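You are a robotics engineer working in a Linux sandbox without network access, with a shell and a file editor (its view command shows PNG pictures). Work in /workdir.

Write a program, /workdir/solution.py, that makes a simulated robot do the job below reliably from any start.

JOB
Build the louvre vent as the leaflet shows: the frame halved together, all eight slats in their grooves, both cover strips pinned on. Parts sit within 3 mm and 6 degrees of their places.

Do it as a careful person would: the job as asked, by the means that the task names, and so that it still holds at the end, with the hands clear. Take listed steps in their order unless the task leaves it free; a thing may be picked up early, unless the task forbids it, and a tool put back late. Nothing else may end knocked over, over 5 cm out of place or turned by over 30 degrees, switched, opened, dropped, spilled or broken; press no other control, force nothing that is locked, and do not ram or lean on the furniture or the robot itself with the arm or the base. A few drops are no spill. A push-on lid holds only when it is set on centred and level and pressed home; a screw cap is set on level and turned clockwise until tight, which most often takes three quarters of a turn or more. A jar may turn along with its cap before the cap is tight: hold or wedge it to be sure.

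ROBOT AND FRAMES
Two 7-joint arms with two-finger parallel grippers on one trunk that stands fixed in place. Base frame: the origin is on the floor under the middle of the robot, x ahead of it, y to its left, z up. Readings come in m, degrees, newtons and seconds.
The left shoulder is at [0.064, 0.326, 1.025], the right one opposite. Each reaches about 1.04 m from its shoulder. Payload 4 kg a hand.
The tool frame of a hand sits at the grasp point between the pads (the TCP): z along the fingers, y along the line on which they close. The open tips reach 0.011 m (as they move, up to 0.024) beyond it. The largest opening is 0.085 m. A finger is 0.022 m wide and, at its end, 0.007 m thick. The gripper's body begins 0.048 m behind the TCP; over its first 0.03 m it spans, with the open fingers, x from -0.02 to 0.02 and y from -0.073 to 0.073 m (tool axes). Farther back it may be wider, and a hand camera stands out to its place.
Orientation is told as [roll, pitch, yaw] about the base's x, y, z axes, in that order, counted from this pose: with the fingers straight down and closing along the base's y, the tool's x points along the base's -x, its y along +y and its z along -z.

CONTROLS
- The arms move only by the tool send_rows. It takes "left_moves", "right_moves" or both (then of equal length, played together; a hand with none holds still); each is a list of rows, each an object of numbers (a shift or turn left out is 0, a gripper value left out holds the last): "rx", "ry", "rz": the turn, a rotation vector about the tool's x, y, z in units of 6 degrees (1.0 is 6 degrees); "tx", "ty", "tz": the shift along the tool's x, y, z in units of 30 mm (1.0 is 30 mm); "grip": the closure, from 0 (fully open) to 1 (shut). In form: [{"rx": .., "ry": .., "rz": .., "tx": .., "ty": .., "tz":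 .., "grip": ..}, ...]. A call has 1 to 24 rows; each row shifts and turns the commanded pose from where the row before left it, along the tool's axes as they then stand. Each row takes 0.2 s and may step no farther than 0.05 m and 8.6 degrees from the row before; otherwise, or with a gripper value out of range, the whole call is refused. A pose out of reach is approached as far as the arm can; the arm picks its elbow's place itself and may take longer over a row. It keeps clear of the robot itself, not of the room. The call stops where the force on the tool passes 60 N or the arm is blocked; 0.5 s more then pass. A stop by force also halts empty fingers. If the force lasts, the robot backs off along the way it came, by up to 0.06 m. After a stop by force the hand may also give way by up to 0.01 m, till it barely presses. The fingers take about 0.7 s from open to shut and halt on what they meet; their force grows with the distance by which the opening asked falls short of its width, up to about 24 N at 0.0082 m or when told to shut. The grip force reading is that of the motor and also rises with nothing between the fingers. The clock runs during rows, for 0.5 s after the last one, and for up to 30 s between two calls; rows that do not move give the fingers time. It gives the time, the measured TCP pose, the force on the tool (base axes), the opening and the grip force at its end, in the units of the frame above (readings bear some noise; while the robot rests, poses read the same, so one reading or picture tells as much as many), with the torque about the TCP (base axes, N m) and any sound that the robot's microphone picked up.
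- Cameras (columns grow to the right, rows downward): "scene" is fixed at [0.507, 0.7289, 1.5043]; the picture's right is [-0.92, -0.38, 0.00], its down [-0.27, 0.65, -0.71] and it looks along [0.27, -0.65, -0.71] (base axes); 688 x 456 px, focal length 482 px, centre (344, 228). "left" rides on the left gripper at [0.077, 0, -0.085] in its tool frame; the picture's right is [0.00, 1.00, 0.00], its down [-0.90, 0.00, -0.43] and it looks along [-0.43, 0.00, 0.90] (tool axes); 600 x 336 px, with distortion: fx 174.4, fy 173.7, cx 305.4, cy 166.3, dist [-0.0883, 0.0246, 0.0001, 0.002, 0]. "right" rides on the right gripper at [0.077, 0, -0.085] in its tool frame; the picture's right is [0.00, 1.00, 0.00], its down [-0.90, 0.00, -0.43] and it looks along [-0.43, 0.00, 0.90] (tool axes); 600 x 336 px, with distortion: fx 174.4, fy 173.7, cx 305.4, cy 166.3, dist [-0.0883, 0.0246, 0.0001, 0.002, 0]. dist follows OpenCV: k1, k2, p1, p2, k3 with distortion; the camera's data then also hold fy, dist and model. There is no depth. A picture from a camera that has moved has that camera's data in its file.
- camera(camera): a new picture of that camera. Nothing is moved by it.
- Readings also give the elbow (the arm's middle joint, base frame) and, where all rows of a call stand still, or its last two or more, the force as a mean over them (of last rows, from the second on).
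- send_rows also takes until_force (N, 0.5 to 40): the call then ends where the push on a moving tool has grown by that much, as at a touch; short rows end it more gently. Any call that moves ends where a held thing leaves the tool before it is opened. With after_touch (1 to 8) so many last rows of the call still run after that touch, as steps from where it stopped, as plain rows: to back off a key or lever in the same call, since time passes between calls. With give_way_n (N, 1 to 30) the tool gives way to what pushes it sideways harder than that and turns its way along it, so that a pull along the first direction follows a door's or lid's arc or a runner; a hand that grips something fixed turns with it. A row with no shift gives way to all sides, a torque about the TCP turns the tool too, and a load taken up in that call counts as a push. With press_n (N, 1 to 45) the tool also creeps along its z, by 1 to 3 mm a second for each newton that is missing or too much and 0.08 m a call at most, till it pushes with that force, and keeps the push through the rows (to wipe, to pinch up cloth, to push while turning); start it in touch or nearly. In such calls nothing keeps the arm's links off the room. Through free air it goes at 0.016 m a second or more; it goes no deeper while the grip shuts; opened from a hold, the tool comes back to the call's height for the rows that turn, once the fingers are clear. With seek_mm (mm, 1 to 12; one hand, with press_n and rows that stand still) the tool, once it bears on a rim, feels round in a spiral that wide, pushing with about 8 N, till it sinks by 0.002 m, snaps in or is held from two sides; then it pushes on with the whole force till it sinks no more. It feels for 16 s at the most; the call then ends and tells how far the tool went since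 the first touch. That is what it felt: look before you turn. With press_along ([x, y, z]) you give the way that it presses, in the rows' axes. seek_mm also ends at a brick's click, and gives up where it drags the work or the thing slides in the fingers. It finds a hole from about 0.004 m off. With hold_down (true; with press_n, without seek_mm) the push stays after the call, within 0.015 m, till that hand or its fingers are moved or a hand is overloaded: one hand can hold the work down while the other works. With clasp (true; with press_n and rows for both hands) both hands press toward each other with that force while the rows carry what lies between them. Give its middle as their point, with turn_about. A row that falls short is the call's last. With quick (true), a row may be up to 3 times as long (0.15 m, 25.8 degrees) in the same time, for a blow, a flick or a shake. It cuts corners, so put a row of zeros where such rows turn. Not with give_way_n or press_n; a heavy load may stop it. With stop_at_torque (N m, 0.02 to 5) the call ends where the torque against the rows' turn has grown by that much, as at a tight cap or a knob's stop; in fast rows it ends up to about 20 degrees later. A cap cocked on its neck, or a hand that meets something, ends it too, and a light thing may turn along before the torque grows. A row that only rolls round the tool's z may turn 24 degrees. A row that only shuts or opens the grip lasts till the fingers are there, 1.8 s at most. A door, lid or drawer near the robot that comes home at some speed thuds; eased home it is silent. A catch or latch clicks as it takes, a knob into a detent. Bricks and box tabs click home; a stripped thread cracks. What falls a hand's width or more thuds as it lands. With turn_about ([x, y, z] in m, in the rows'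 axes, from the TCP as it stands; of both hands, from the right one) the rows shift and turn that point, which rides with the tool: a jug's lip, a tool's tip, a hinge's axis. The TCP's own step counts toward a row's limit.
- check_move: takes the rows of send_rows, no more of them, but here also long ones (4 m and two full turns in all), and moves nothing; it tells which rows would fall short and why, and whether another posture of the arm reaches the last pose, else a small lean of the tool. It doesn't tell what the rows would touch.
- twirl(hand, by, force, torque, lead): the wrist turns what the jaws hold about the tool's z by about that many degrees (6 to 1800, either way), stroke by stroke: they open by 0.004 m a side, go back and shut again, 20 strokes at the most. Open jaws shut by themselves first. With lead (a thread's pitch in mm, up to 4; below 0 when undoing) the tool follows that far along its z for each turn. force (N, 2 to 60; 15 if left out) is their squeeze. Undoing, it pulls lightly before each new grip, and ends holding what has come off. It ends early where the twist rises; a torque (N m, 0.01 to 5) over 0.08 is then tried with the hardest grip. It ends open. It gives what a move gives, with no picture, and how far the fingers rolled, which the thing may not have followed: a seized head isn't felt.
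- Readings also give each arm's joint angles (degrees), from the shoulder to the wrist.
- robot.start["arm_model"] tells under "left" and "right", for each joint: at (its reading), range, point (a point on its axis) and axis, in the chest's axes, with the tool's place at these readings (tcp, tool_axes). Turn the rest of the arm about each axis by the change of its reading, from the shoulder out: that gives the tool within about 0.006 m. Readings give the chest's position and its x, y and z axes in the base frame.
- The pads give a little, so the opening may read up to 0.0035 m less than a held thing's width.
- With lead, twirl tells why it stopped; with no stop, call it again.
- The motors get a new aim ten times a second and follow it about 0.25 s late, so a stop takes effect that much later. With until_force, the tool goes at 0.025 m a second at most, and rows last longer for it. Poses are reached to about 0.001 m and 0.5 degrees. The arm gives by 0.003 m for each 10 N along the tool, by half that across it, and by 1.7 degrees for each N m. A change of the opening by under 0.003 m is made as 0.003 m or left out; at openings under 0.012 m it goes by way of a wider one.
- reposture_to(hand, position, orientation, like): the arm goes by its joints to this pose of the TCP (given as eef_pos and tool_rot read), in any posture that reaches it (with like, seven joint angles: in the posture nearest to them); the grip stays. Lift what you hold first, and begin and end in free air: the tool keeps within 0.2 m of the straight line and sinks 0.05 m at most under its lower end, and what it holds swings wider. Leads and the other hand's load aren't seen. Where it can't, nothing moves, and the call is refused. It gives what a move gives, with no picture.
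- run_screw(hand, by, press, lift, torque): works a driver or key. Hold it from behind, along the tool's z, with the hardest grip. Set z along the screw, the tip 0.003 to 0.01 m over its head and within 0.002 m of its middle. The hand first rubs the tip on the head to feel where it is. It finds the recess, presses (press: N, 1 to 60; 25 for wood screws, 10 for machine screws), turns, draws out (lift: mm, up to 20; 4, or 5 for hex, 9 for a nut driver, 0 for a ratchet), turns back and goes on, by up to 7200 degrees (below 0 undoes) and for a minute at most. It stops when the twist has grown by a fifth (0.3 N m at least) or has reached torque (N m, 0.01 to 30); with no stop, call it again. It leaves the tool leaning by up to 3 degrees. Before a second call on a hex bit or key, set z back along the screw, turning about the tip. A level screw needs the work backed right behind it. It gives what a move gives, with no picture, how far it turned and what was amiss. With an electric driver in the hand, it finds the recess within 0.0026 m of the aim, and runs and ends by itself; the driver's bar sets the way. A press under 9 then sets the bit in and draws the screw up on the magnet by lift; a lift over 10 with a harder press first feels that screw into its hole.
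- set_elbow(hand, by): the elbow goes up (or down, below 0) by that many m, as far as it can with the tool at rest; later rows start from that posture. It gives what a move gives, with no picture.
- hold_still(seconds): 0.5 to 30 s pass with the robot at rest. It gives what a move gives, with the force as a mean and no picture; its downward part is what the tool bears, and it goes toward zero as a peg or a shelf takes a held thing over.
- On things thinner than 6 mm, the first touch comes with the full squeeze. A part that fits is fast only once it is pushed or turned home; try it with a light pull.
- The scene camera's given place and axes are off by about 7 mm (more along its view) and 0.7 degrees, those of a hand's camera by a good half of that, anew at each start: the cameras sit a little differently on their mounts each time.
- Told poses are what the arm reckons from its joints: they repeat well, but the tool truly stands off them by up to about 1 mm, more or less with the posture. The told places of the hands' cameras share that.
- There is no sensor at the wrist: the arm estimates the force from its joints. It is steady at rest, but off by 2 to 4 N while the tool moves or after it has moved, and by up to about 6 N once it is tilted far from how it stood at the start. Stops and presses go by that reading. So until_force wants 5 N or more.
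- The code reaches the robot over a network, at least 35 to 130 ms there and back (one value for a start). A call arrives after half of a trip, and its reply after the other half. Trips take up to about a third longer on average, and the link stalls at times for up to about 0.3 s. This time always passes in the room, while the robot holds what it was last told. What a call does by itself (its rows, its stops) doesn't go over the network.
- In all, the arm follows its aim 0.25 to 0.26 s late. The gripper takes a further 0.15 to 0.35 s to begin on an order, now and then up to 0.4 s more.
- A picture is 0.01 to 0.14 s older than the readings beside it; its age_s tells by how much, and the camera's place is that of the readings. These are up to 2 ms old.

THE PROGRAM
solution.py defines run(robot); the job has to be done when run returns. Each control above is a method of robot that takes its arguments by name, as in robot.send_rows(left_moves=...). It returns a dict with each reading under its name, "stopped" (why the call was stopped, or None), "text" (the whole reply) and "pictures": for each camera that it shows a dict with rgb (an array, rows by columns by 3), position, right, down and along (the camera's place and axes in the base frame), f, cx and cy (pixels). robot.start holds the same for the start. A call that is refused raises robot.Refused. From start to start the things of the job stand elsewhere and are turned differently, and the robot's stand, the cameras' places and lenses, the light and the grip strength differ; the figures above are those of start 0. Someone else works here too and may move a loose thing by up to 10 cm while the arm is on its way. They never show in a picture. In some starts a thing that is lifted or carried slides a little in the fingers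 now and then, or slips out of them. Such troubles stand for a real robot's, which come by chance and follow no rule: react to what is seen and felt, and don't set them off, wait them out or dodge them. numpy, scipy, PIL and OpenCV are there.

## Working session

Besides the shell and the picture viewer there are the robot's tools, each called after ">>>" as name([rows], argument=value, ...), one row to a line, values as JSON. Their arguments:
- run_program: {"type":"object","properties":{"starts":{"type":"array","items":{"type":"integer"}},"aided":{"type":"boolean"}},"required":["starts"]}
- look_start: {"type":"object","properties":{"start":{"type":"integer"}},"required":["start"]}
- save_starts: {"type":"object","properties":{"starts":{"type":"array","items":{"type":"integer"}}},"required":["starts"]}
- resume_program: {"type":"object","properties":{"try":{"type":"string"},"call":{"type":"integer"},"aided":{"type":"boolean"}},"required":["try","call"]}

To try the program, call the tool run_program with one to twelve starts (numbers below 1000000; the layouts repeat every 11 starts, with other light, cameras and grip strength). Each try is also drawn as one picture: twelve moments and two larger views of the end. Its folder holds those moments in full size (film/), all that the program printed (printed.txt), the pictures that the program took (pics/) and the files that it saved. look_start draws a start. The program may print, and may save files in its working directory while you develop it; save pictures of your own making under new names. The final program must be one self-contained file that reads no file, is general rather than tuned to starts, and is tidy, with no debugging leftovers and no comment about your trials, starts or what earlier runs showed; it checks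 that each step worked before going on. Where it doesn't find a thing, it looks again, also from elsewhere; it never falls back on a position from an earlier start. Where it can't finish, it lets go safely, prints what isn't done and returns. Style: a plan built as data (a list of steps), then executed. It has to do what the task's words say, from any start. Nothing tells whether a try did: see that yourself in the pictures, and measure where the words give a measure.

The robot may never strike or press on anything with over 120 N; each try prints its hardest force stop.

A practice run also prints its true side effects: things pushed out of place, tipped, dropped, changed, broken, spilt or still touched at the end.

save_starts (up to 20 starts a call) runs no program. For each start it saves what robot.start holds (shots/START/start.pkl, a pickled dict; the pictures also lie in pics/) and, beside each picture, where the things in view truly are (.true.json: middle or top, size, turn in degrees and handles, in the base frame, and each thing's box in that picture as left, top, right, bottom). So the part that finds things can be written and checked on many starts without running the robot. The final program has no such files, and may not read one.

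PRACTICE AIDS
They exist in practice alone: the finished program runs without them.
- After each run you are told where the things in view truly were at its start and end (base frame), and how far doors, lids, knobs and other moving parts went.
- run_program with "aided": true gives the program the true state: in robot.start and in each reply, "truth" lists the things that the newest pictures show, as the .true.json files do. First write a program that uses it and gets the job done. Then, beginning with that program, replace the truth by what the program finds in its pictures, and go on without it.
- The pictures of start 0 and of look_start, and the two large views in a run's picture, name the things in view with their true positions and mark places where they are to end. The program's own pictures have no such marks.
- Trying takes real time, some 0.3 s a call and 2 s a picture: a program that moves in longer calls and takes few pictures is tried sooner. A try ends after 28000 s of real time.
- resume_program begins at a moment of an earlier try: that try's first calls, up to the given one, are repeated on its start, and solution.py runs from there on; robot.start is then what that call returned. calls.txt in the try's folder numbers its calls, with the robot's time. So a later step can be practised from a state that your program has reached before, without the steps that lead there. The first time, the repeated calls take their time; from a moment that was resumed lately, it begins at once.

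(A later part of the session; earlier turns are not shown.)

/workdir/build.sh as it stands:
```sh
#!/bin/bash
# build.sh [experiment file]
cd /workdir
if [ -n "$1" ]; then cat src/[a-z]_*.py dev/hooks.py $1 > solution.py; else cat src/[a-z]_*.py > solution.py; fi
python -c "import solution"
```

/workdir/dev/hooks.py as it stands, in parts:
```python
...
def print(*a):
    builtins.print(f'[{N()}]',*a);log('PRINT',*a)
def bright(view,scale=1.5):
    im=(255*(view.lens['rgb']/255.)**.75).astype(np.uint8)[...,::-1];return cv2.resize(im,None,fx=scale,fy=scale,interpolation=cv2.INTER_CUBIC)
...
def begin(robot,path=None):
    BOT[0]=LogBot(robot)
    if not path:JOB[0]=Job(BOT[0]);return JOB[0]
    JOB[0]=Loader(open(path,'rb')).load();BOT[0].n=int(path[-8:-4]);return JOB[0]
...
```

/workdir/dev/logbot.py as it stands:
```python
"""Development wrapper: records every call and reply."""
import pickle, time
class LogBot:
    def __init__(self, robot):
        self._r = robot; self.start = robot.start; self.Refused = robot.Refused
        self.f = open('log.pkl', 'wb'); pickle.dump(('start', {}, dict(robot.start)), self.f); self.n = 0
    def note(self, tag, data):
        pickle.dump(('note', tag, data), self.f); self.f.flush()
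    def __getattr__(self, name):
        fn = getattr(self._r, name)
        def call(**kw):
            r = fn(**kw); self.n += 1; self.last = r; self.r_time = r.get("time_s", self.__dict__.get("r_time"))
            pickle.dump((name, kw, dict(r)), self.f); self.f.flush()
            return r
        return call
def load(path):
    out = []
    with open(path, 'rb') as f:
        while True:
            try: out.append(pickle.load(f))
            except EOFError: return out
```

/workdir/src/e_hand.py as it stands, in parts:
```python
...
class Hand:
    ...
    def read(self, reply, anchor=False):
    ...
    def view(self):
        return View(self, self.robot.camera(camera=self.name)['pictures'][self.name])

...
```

View /workdir/v/a.png

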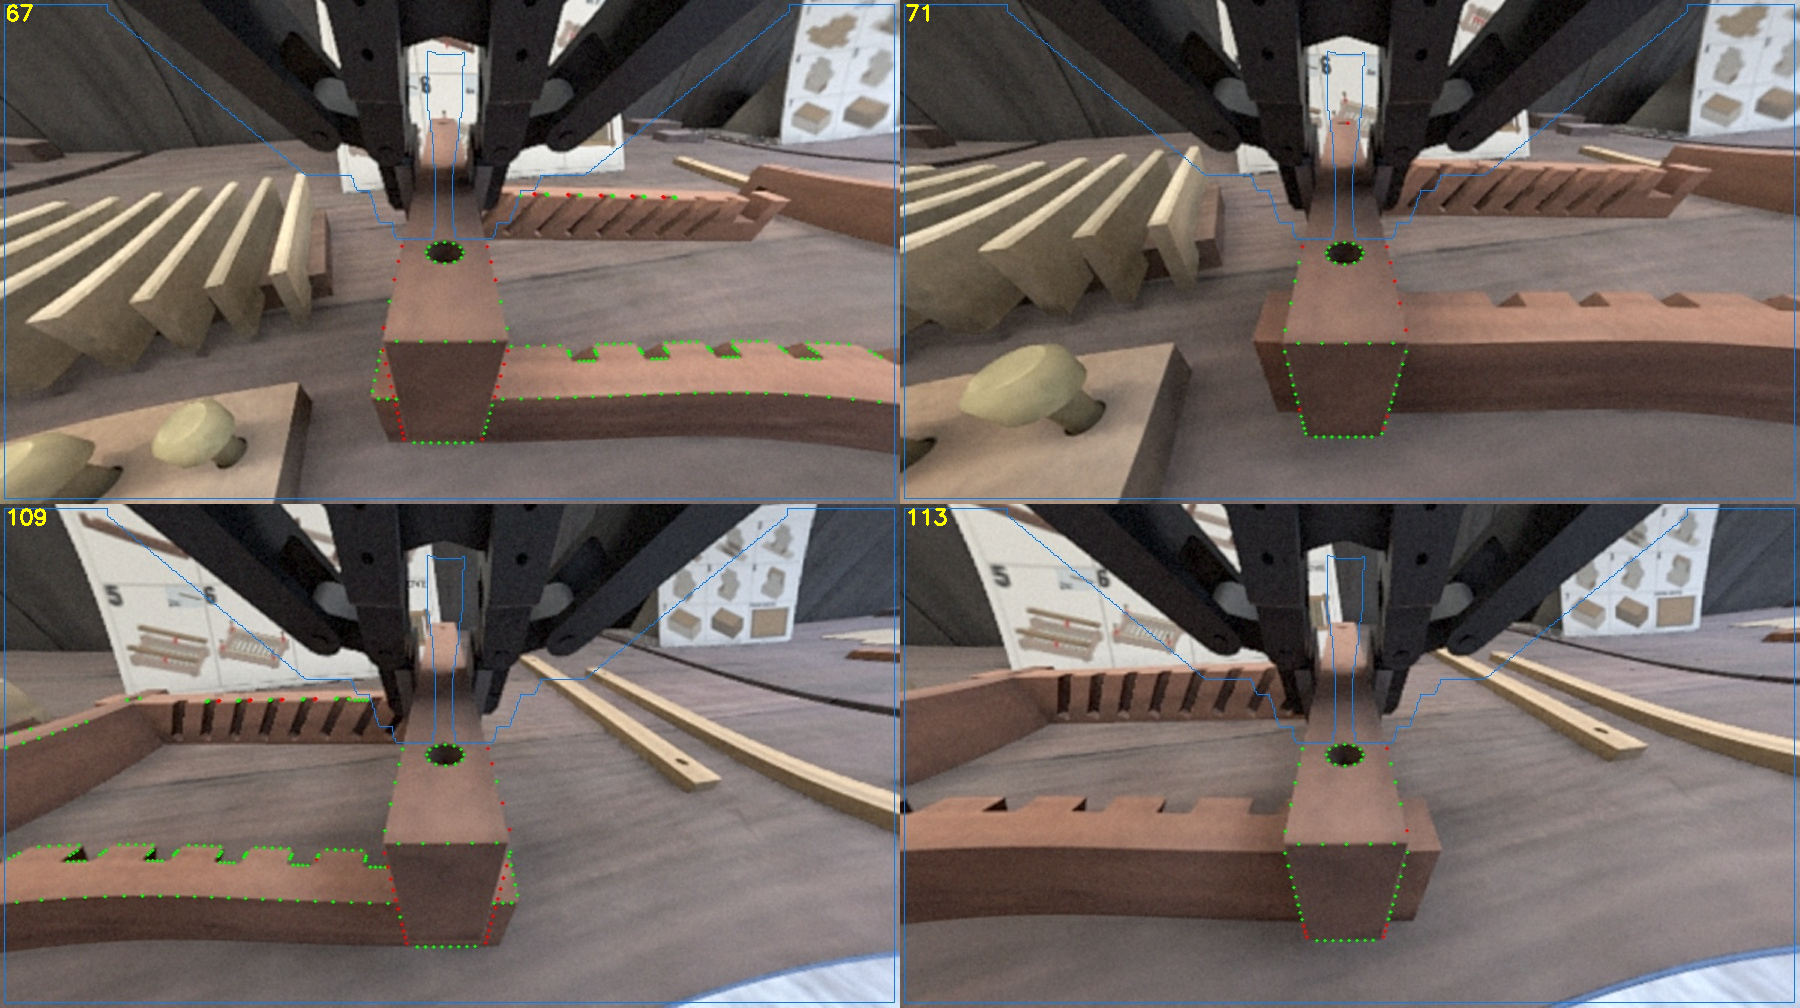

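```bash
cd /workdir && python - <<'E'
import sys;sys.path.insert(0,'/workdir/dev')
from logbot import load as L
for run,ns in(('027_start2',(348,349)),('027_start7',(244,245,315,316))):
    log=L(f'runs/{run}/log.pkl')
    for n in ns:
        name,kw,r=log[n];h='left' if 'left_moves' in kw else 'right'
        print(run,n,name,len(kw[h+'_moves']),r['time_s'],r[h+'_eef_pos'],r[h+'_width'],r[h+'_finger_force'],r['stopped'],[l for l in r['text'].split('\n') if 'sound' in l.lower() or 'heard' in l.lower()])
E
./lg 027_start7 56 125 | grep -v "side HELD"; ./lg 027_start7 243 300;  ./lg 027_start7 316 490 | grep -v "cover strip . \+\["
cat > dev/res.py <<'E'
def run(robot):
    job=begin(robot,'/workdir/runs/027_start2/state0098.pkl')
    hand=job.right;hand.read(robot.start,anchor=True)
    v=hand.view();print([t for t in v.truth if 'end' in t['name']])
    cv2.imwrite('a.png',bright(v)[::-1,::-1])
E
./build.sh dev/res.py
```

```text
027_start2 348 send_rows 1 521.3 [0.7474, -0.3375, 0.7684] 0.026 22.7 None []
027_start2 349 send_rows 15 522.5 [0.7475, -0.3217, 0.83] 0.0 18.3 stopped in row 4 (right hand): the held thing left the tool; the commanded pose is now the measured one []
027_start7 244 send_rows 1 415.1 [0.744, 0.4344, 0.7987] 0.008 36.8 None []
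027_start7 245 send_rows 22 416.9 [0.721, 0.3414, 0.8547] 0.0 29.3 stopped in row 6 (left hand): the held thing left the tool; the commanded pose is now the measured one []
027_start7 315 send_rows 1 535.5 [0.7085, -0.3366, 0.7671] 0.0259 37.0 None []
027_start7 316 send_rows 16 537.6 [0.7179, -0.1831, 0.829] 0.0 29.4 stopped in row 9 (right hand): the held thing left the tool; the commanded pose is now the measured one []
[56] ---- begin near side
[64] NOTE_GRIP 6.4
[69] ---- begin end 1
[73] SIDE_ERRORS [0.37 0.59]
[80]        end 1 HELD [ 0.96  0.13  0.46 -0.19 -0.42 -0.32] [[13, 18], [25, 41]]  TRUE [-0.2 -1.1 -0.4]
[80] NOTE_GRIP 1.3
[84]        end 1 HELD [-0.8   0.06 -0.02  0.11  0.21  0.01] [[14, 18], [33, 41]]  TRUE [ 0.8 -0.3 -0.7]
[84] NOTE_GRIP 0.9
[94] PRESS 0.1
[94] ---- begin end 2
[98] SIDE_ERRORS [2.3  1.59]
[98] PRINT end 2: the sides do not stand square to each other
[98] ---- begin near side
[106] NOTE_GRIP 5.2
[111] ---- begin end 2
[115] SIDE_ERRORS [0.21 0.31]
[122]        end 2 HELD [ 2.15  0.22  2.37 -0.07 -1.46 -0.29] [[11, 18], [26, 41]]  TRUE [-0.6 -0.5 -1.4]
[122] NOTE_GRIP 2.4
[245] PRINT slat 8: the slat 8 slipped out of the fingers
[255] SEARCH 5 80000 share 0.56 [750.24 373.78 766.65] tilt 90 7s TRUE [-0.9  0.7  0.7]
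[255] STANDS_READY False
[255] ---- begin slat 8
[256] CAN_FOLLOW True 7s
[256] CHOOSE_ROUTE [array([650.,  55., 832.]), array([639., -97., 784.])] 7s
[256] CHOOSE_PINCH ('left', np.float64(5.5), np.float64(42.0), 58, array([-40.45,  16.82,  21.  , -88.04, -21.95,  21.95]), array([-40.45,  16.82,  21.  , -88.0
[266] FEEL 0.0 5s
[269] CAN_FOLLOW True
[269] CHOOSE_ROUTE [array([650.,  55., 832.]), array([639., -97., 784.])]
[283] FEEL 50.0 7s
[289]        slat 8  [ 1.12 -0.85  0.    0.    0.   -0.33] [[29, 30], [3, 3]]  TRUE [-0.2 -0.8  0.4]
[294]        slat 8 HELD [-0.    0.82 -1.21 -0.   -0.   -0.  ] [[3, 4], [3, 3]] missed TRUE [0.5 0.1 2.2]
[294] NOTE_GRIP 1.5
[316] PRINT cover strip 1: the cover strip 1 slipped out of the fingers
[326] SEARCH 5 80000 share 0.66 [ 736.68 -226.55  745.95] tilt 5 6s TRUE [0.5 0.1 0. ]
[336] SEARCH 5 30000 share 0.67 [ 737.37 -226.18  746.03] tilt 5 5s TRUE [-0.6  0.7 -0.1]
[336] STANDS_READY True
[336] ---- begin cover strip 1
[343]        cover strip 1 HELD [ 0.52  0.   -1.59  0.89  0.1  -0.17] [[44, 44], [0, 0]]  TRUE [-0.2  0.2  1.9]
[343] NOTE_GRIP 1.4
[348] ---- begin cover strip 2
[355]        cover strip 2 HELD [ 0.4   0.99 -3.69  0.51  0.07  0.1 ] [[43, 45], [1, 3]] missed TRUE [ 0.1 -1.2  4. ] BIG at [0.571, 0.048, 0.802] yaw 85.0 tilt
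[355] NOTE_GRIP 2.5
[360] ---- begin pin 1
[363]        pin block  [ 0.27  0.39  0.    0.   -0.   -0.1 ] [[38, 38], [13, 13]]  
[367] CAN_FOLLOW True
[367] CHOOSE_ROUTE [array([ 718., -105.,  777.])]
[369]        pin 1 HELD [ 1.24 -0.14  0.01  0.    0.    0.  ] [[0, 0], [5, 5]] missed TRUE [-275.5  390.1  -67.7] BIG at [0.615, 0.361, 0.769] yaw -90.0 tilt 0
[377] FEEL 0.0 10s
[383] FEEL 0.0 9s
[383] SINK [0. 0.] 12s
[390] PRESS -0.0 5s
[390] ---- begin pin 2
[392]        pin block  [-0.24 -0.15  0.    0.    0.    0.26] [[41, 41], [14, 14]]  
[396] CAN_FOLLOW True
[396] CHOOSE_ROUTE [array([745., 175., 777.])]
[398]        pin 2 HELD [ 0.39 -0.06  0.    0.    0.    0.  ] [[0, 0], [5, 5]] missed TRUE [-70.  216.8 -68.4] BIG at [0.615, 0.361, 0.769] yaw -90.0 tilt 0
[407] FEEL 0.0 9s
[413] FEEL 0.0 9s
[413] SINK [0. 0.] 11s
[420] PRESS 0.0 7s
[420] ---- begin pin 3
[422]        pin block  [ 0.22 -0.12  0.   -0.    0.   -0.03] [[43, 44], [16, 16]]  
[426] CAN_FOLLOW True
[426] CHOOSE_ROUTE [array([559., -92., 777.])]
[428]        pin 3 HELD [-1.    0.   -0.02  0.   -0.   -0.  ] [[2, 2], [5, 5]] missed TRUE [1. 0. 1.]
[436] FEEL 0.0 11s
[442] FEEL 0.0 10s
[442] SINK [0. 0.] 13s
[449] PRESS -0.3 6s
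[449] ---- begin pin 4
[451]        pin block  [-0.42  0.01  0.   -0.    0.   -0.19] [[47, 48], [16, 16]]  
[455] CAN_FOLLOW True
[455] CHOOSE_ROUTE [array([584., 187., 777.])]
[457]        pin 4 HELD [ 0.5  -0.01  0.01  0.   -0.   -0.  ] [[0, 0], [5, 5]] missed TRUE [-0.2  0.8 -0.5]
[465] FEEL 0.0 11s
[471] FEEL 0.0 16s
[471] SINK [0. 0.] 18s
[478] PRESS 0.0 7s
[478] ---- begin last check
[483] SIDE_ERRORS [0.87 1.13]
[483] ---- begin withdrawing
[485] PRINT The louvre vent is built.
[490] PRINT VERDICT 1.4 0.7 1.3 0.9 0.7 0.5 0.5 1.1 0.4 0.5 0.7 0.9 0.6 1.4 0.9 0.4 ? ?
```

>>> resume_program(try="027_start2", call=119, aided=true)

```text
start 2: the program ran to its end; ended at 177 s after 1 calls; force stops 0; side effects: none; picture: runs/028_start2/film.png
truly, at the start (base frame, m): far vent side middle [0.824, -0.016, 0.762], turned -79.0 degrees; near vent side middle [0.568, 0.028, 0.762], turned -92.0 degrees; vent end middle [0.801, -0.229, 0.762], turned -92.0 degrees; cover strip middle [0.77, -0.338, 0.746], turned -3.0 degrees; vent end middle [0.687, -0.285, 0.762], turned -93.0 degrees; cover strip middle [0.694, -0.419, 0.746], turned -1.0 degrees; louvre slat middle [0.726, 0.437, 0.769], turned -81.0 degrees; louvre slat middle [0.73, 0.409, 0.769], turned -81.0 degrees; louvre slat middle [0.735, 0.38, 0.769], turned -81.0 degrees; louvre slat middle [0.739, 0.351, 0.769], turned -81.0 degrees; louvre slat middle [0.744, 0.323, 0.769], turned -81.0 degrees; louvre slat middle [0.748, 0.294, 0.769], turned -81.0 degrees; louvre slat middle [0.752, 0.265, 0.769], turned -81.0 degrees; louvre slat middle [0.757, 0.237, 0.769], turned -81.0 degrees; headed pin middle [0.613, 0.347, 0.769], turned -89.0 degrees; headed pin middle [0.613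, 0.309, 0.769], turned -89.0 degrees
truly, at the end (base frame, m): far vent side middle [0.751, -0.016, 0.762], turned -101.0 degrees; near vent side middle [0.594, 0.017, 0.762], turned -101.0 degrees; vent end middle [0.7, 0.138, 0.762], turned -102.0 degrees; cover strip middle [0.77, -0.338, 0.746], turned -3.0 degrees; vent end middle [0.646, -0.133, 0.78], turned -102.0 degrees; cover strip middle [0.694, -0.419, 0.746], turned -1.0 degrees; louvre slat middle [0.726, 0.437, 0.769], turned -81.0 degrees; louvre slat middle [0.73, 0.409, 0.769], turned -81.0 degrees; louvre slat middle [0.735, 0.38, 0.769], turned -81.0 degrees; louvre slat middle [0.739, 0.351, 0.769], turned -81.0 degrees; louvre slat middle [0.744, 0.323, 0.769], turned -81.0 degrees; louvre slat middle [0.748, 0.294, 0.769], turned -81.0 degrees; louvre slat middle [0.752, 0.265, 0.769], turned -81.0 degrees; louvre slat middle [0.757, 0.237, 0.769], turned -81.0 degrees; headed pin middle [0.613, 0.347, 0.769], turned -89.0 degrees; headed pin middle [0.613, 0.309, 0.769], turned -89.0 degrees
[99] [{'name': 'vent end', 'centre': [0.7, 0.138, 0.762], 'size': [0.02, 0.208, 0.044], 'yaw': -102.0, 'tilt': 0, 'foot_top_z': [0.74, 0.784]}, {'name': 'vent end', 'centre': [0.646, -0.133, 0.78], 'size': [0.02, 0.208, 0.044], 'yaw': -102.0, 'tilt': 33, 'foot_top_z': [0.756, 0.804]}]
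```

```bash
cd /workdir; ls; wc -l src/*.py; cat build.sh; cat src/a_geom.py src/b_parts.py
```

```text
build.sh
dev
dev.txt
fits.py
lg
mont.py
pics
runs
shots
solution.py
src
src_v1
start0
v
   71 src/a_geom.py
  180 src/b_parts.py
  258 src/d_vision.py
  130 src/d_wsearch.py
  166 src/e_hand.py
   62 src/e_pinch.py
  284 src/f_bench.py
  214 src/g_handling.py
  314 src/h_job.py
 1679 total
#!/bin/bash
# build.sh [experiment file]
cd /workdir
if [ -n "$1" ]; then cat src/[a-z]_*.py dev/hooks.py $1 > solution.py; else cat src/[a-z]_*.py > solution.py; fi
python -c "import solution"
"""Builds the louvre vent: halved frame, eight slats, two cover strips, four pins.

Lengths are in mm and angles in degrees. Poses are 4x4 matrices. In the vent's own axes X runs from
the near side to the far side, Y along the sides to the left and Z up.
"""
import functools
import itertools
from collections import namedtuple

import cv2
import numpy as np
from scipy.spatial import KDTree
from scipy.spatial.transform import Rotation


# ---------------------------------------------------------------- poses

def shift(x=0.0, y=0.0, z=0.0):
    pose = np.eye(4)
    pose[:3, 3] = x, y, z
    return pose


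def turn(axis, degrees):
    pose = np.eye(4)
    pose[:3, :3] = Rotation.from_euler(axis, degrees, degrees=True).as_matrix()
    return pose


def twist(vector):
    """The pose of a shift (mm) and a rotation vector (degrees)."""
    pose = shift(*vector[:3])
    pose[:3, :3] = Rotation.from_rotvec(vector[3:], degrees=True).as_matrix()
    return pose


def untwist(pose):
    return np.r_[pose[:3, 3], Rotation.from_matrix(pose[:3, :3]).as_rotvec(degrees=True)]


def blend(start, end, share):
    pose = start @ twist(share * untwist(inv(start) @ end) * [0, 0, 0, 1, 1, 1])
    pose[:3, 3] += share * (end - start)[:3, 3]
    return pose


def carry(pose, points):
    return np.asarray(points, float) @ pose[:3, :3].T + pose[:3, 3]


def heading(pose):
    return np.degrees(np.arctan2(pose[1, 0], pose[0, 0]))


def tilt(pose):
    return np.degrees(np.arccos(np.clip(pose[2, 2], -1, 1)))


inv = np.linalg.inv
norm = np.linalg.norm
UP = np.array([0.0, 0.0, 1.0])
DOWN = np.diag([-1.0, 1.0, -1.0, 1.0])


def stance(yaw=0.0, lean=0.0, roll=0.0):
    """A tool orientation; a lean about the closing axis lowers the camera's side of the hand."""
    return turn('z', yaw) @ turn('x', roll) @ turn('y', -lean) @ DOWN


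class Trouble(Exception):
    """A step did not work as planned."""


# ---------------------------------------------------------------- parts

HEIGHT = 44.0                   # of the frame
JOINT_X, JOINT_Y = 80.0, 140.0  # the four halving joints and pin holes
NOTCH = 20.6
SLANT = 35.0
SLAT_ROW = 29.0 * (np.arange(8) - 3.5)
PIN_ROW = 38.0 * (np.arange(4) - 1.5)
MOUTH = -13.87                  # Y from a seated slat's middle to the middle of its groove's mouth
RACK_FLOOR, BLOCK_FLOOR = 7.5, 10.0
RED, YELLOW = np.array([1.0, -0.6, 0.0]), np.array([0.0, 1.0, -0.3])  # channel mixes that show each wood


def line(start, end, inward=(0, 0, 0), spacing=4.0):
    """Samples of an edge as rows of point, tangent and, where it rims a bright face, the way into that face."""
    start, way = np.array(start, float), np.subtract(end, start)
    count = max(2, round(norm(way) / spacing))
    margin = min(2.5 / norm(way), 0.38)
    return [[start + share * way, way / norm(way), inward] for share in np.linspace(margin, 1 - margin, count)]


def outline(corners, z):
    """The rim of a top face whose corners are given anticlockwise."""
    samples = []
    for (x0, y0), (x1, y1) in zip(corners, corners[1:] + corners[:1]):
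        length = np.hypot(x1 - x0, y1 - y0)
        samples += line((x0, y0, z), (x1, y1, z), ((y0 - y1) / length, (x1 - x0) / length, 0), min(6, length / 8 + 1.5))
    return samples


def rectangle(x, y0, y1):
    return [(-x, y0), (x, y0), (x, y1), (-x, y1)]


def butts(x, y, height):
    """The upright and the bottom edges of a bar's two end faces."""
    return [sample for end in (-x, x) for sample in line((end, -y, 0), (end, y, 0), spacing=y / 4)
            + line((end, -y, 0), (end, -y, height)) + line((end, y, 0), (end, y, height))]


def compass(count):
    angles = np.arange(count) * 2 * np.pi / count
    return np.c_[np.cos(angles), np.sin(angles), 0 * angles]


def hole(x, y, z, radius):
    return [[(x, y, z) + radius * out, np.cross(UP, out), out] for out in compass(12)]


def box_skin(boxes):
    """Samples of the boxes' outer faces and edges: rows of point, two normals (alike on a face) and area or length."""
    rows = []
    for low, high in boxes:
        counts = np.maximum(np.round((high - low) / 10), 1)
        inner = [low[k] + (np.arange(counts[k]) + 0.5) * (high - low)[k] / counts[k] for k in range(3)]
        for signs in itertools.product((-1, 0, 1), repeat=3):
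            normals = np.diag(signs)[np.nonzero(signs)]
            if len(normals) in (1, 2):
                size = np.prod(((high - low) / counts)[np.equal(signs, 0)])
                points = itertools.product(*[(inner[k], [high[k]], [low[k]])[sign] for k, sign in enumerate(signs)])
                rows += [[*point, *normals[0], *normals[-1], size] for point in points]
    rows = np.array(rows)
    point, a, b = rows[:, :3], rows[:, 3:6], rows[:, 6:9]
    inside = lambda spot: ((boxes[:, 0] < spot[:, None]) & (spot[:, None] < boxes[:, 1])).all(2).any(1)
    return rows[~inside(point + 0.2 * a - 0.1 * b) & ~inside(point + 0.2 * b - 0.1 * a)]


def round_skin(radius, low, high, lids):
    """The same for an upright cylinder; lids holds -1 and 1 for those of its end faces that show."""
    rows, arc, ways = [], radius * np.pi / 6, compass(24)
    heights = np.arange(low + 3, high, 6.5)
    for index in range(0, 24, 2):
        out, rim = ways[index], radius * ways[index]
        for z in heights:
            rows += [[*rim + z * UP, *out, *out, 6.5 * arc], [*rim + z * UP, *ways[index - 1], *ways[index + 1], 6.5]]
        for lid in lids:
            middle = UP * (high if lid > 0 else low)
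            rows += [[*middle + rim, *out, *lid * UP, arc], [*middle + 0.6 * rim, *lid * UP, *lid * UP, arc * radius / 2]]
    return np.array(rows)


def moved_skin(pose, skin):
    return np.c_[carry(pose, skin[:, :3]), skin[:, 3:6] @ pose[:3, :3].T, skin[:, 6:9] @ pose[:3, :3].T, skin[:, 9]]


class Shape:
    """What a part looks like; its origin is in the middle of its underside.

    tint is log(red / green) and log(green / blue), less the table's. flips names the axes about which half a turn
    leaves it the same. axes lies in its middle, with X along its length.
    """

    def __init__(self, size, colour, tint, edges=(), boxes=None, in_hand=(), flips='', skin=None):
        self.size, self.colour, self.tint = np.array(size, float), colour, tint
        self.edges, self.held_edges = np.reshape(edges, (-1, 3, 3)), np.reshape([*edges, *in_hand], (-1, 3, 3))
        bounds = self.size / 2 * [(-1, -1, 0), (1, 1, 2)]
        self.boxes, self.corners = np.array(boxes or [bounds], float), list(itertools.product(*bounds.T))
        self.skin = box_skin(self.boxes) if skin is None else skin
        middle = shift(z=self.size[2] / 2)
        self.axes = middle @ (np.eye(4), turn('z', 90), turn('y', 90))[self.size.argmax()]
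        self.flips = [np.eye(4)] + [middle @ turn(axis, 180) @ inv(middle) for axis in flips]


RED_WOOD, PALE_WOOD = (0.2, 0.135), (0.03, 0.17)


def side_shape(inner):
    """A side whose grooves open towards inner * X."""
    a, b = JOINT_Y - NOTCH / 2, JOINT_Y + NOTCH / 2
    mouth = 4.3 / np.cos(np.radians(SLANT))
    grooves = [corner for y in SLAT_ROW + MOUTH
               for corner in ((10, y - mouth), (3, y - mouth), (3, y + mouth), (10, y + mouth))]
    top = [(inner * x, y) for x, y in [(-10, -a), (10, -a)] + grooves + [(10, a), (-10, a)]][::inner]
    edges = outline(top, HEIGHT) + outline(rectangle(10, b, 164), HEIGHT) + outline(rectangle(10, -164, -b), HEIGHT)
    spans = (-164, -b, 44), (-b, -a, 22), (-a, a, 44), (a, b, 22), (b, 164, 44)
    return Shape((20, 328, HEIGHT), RED, RED_WOOD, edges, [[(-10, y0, 0), (10, y1, z)] for y0, y1, z in spans])


def end_shape():
    a, b = JOINT_X - NOTCH / 2, JOINT_X + NOTCH / 2
    edges = outline(rectangle(104, -10, 10), HEIGHT) + hole(JOINT_X, 0, HEIGHT, 4.2) + hole(-JOINT_X, 0, HEIGHT, 4.2)
    spans = (-104, -b, 0), (-b, -a, 22), (-a, a, 0), (a, b, 22), (b, 104, 0)
    boxes = [[(x0, -10, z), (x1, 10, HEIGHT)] for x0, x1, z in spans]
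    return Shape((208, 20, HEIGHT), RED, RED_WOOD, edges, boxes, butts(104, 10, HEIGHT), 'z')


def pin_shape():
    """In the hand, which closes along its Y, the camera sees the shank's flanks and the rim of its tip."""
    flanks = [sample for side in (-3.6, 3.6) for sample in line((0, side, 1), (0, side, 18), spacing=2)]
    tip = [[2.6 * out, np.cross(UP, out), 0 * UP] for out in compass(24) if abs(out[0]) > 0.8]
    return Shape((16, 16, 38), YELLOW, (-0.04, 0.28), (), [[(-7, -7, 26), (7, 7, 38)], [(-3, -3, 0), (3, 3, 26)]],
                 flanks + tip, skin=np.r_[round_skin(8, 26, 38, (-1, 1)), round_skin(3.75, 0, 26, (-1,))])


FAR_SIDE, NEAR_SIDE, END, PIN = side_shape(-1), side_shape(1), end_shape(), pin_shape()
STRIP = Shape((26, 328, 12), YELLOW, PALE_WOOD, outline(rectangle(13, -164, 164), 12)
              + hole(0, JOINT_Y, 12, 4.3) + hole(0, -JOINT_Y, 12, 4.3), flips='xyz')
SLAT = Shape((152, 8, 42), YELLOW, (-0.03, 0.17), outline(rectangle(76, -4, 4), 42), flips='xyz')
BLOCK = Shape((48, 152, 20), YELLOW, PALE_WOOD, outline(rectangle(24, -76, 76), 20))
RACK = Shape((96, 236, 22), RED, (0.12, 0.12), boxes=[[(-48, -118, 0), (48, 118, RACK_FLOOR)]] + [
    [(-48, max(y - 10, -118), 0), (48, min(y + 10, 118), 22)] for y in 29.0 * np.arange(-4, 5)])
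FRAME = Shape((208, 328, HEIGHT), RED, RED_WOOD)
SEAT = shift(z=24.2) @ turn('x', SLANT) @ shift(z=-21)  # of a slat, from a bar that spans the sides at its middle


class Part:
    def __init__(self, name, shape, pose=None):
        self.name, self.shape, self.pose = name, shape, pose
        self.base = None     # the part that it moves with
        self.astray = False  # it has to be searched for
        self.upset = False   # it was found lying so that the usual grasp won't do


def move_with_riders(base, pose, parts):
    for part in parts:
        if part.base is base:
            part.pose = pose @ inv(base.pose) @ part.pose
    base.pose = pose


def clearance(shape, pose, other):
    """The gap on the table between a shape at a pose and another part; below zero where they overlap."""
    grid = [np.linspace(-size / 2, size / 2, int(size / 10) + 2) for size in shape.size[:2]]
    points = carry(inv(other.pose) @ pose, list(itertools.product(*grid, [0])))
    outside = abs(points[:, :2]) - other.shape.size[:2] / 2
    return (norm(np.maximum(outside, 0), axis=1) + np.minimum(outside.max(1), 0)).min()


def gaps(points, parts, table):
    """How far each point is from the table and the parts, up to 10 mm; below zero inside them."""
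    least = np.minimum(points[:, 2] - table, 10)
    for part in parts:
        local = carry(inv(part.pose), points)
        near = (abs(local - part.shape.axes[:3, 3]) < part.shape.size / 2 + 10).all(1)
        if near.any():
            spots, boxes = local[near, None], part.shape.boxes
            least[near] = np.minimum(least[near], np.maximum(boxes[:, 0] - spots, spots - boxes[:, 1]).max(2).min(1))
    return least
```

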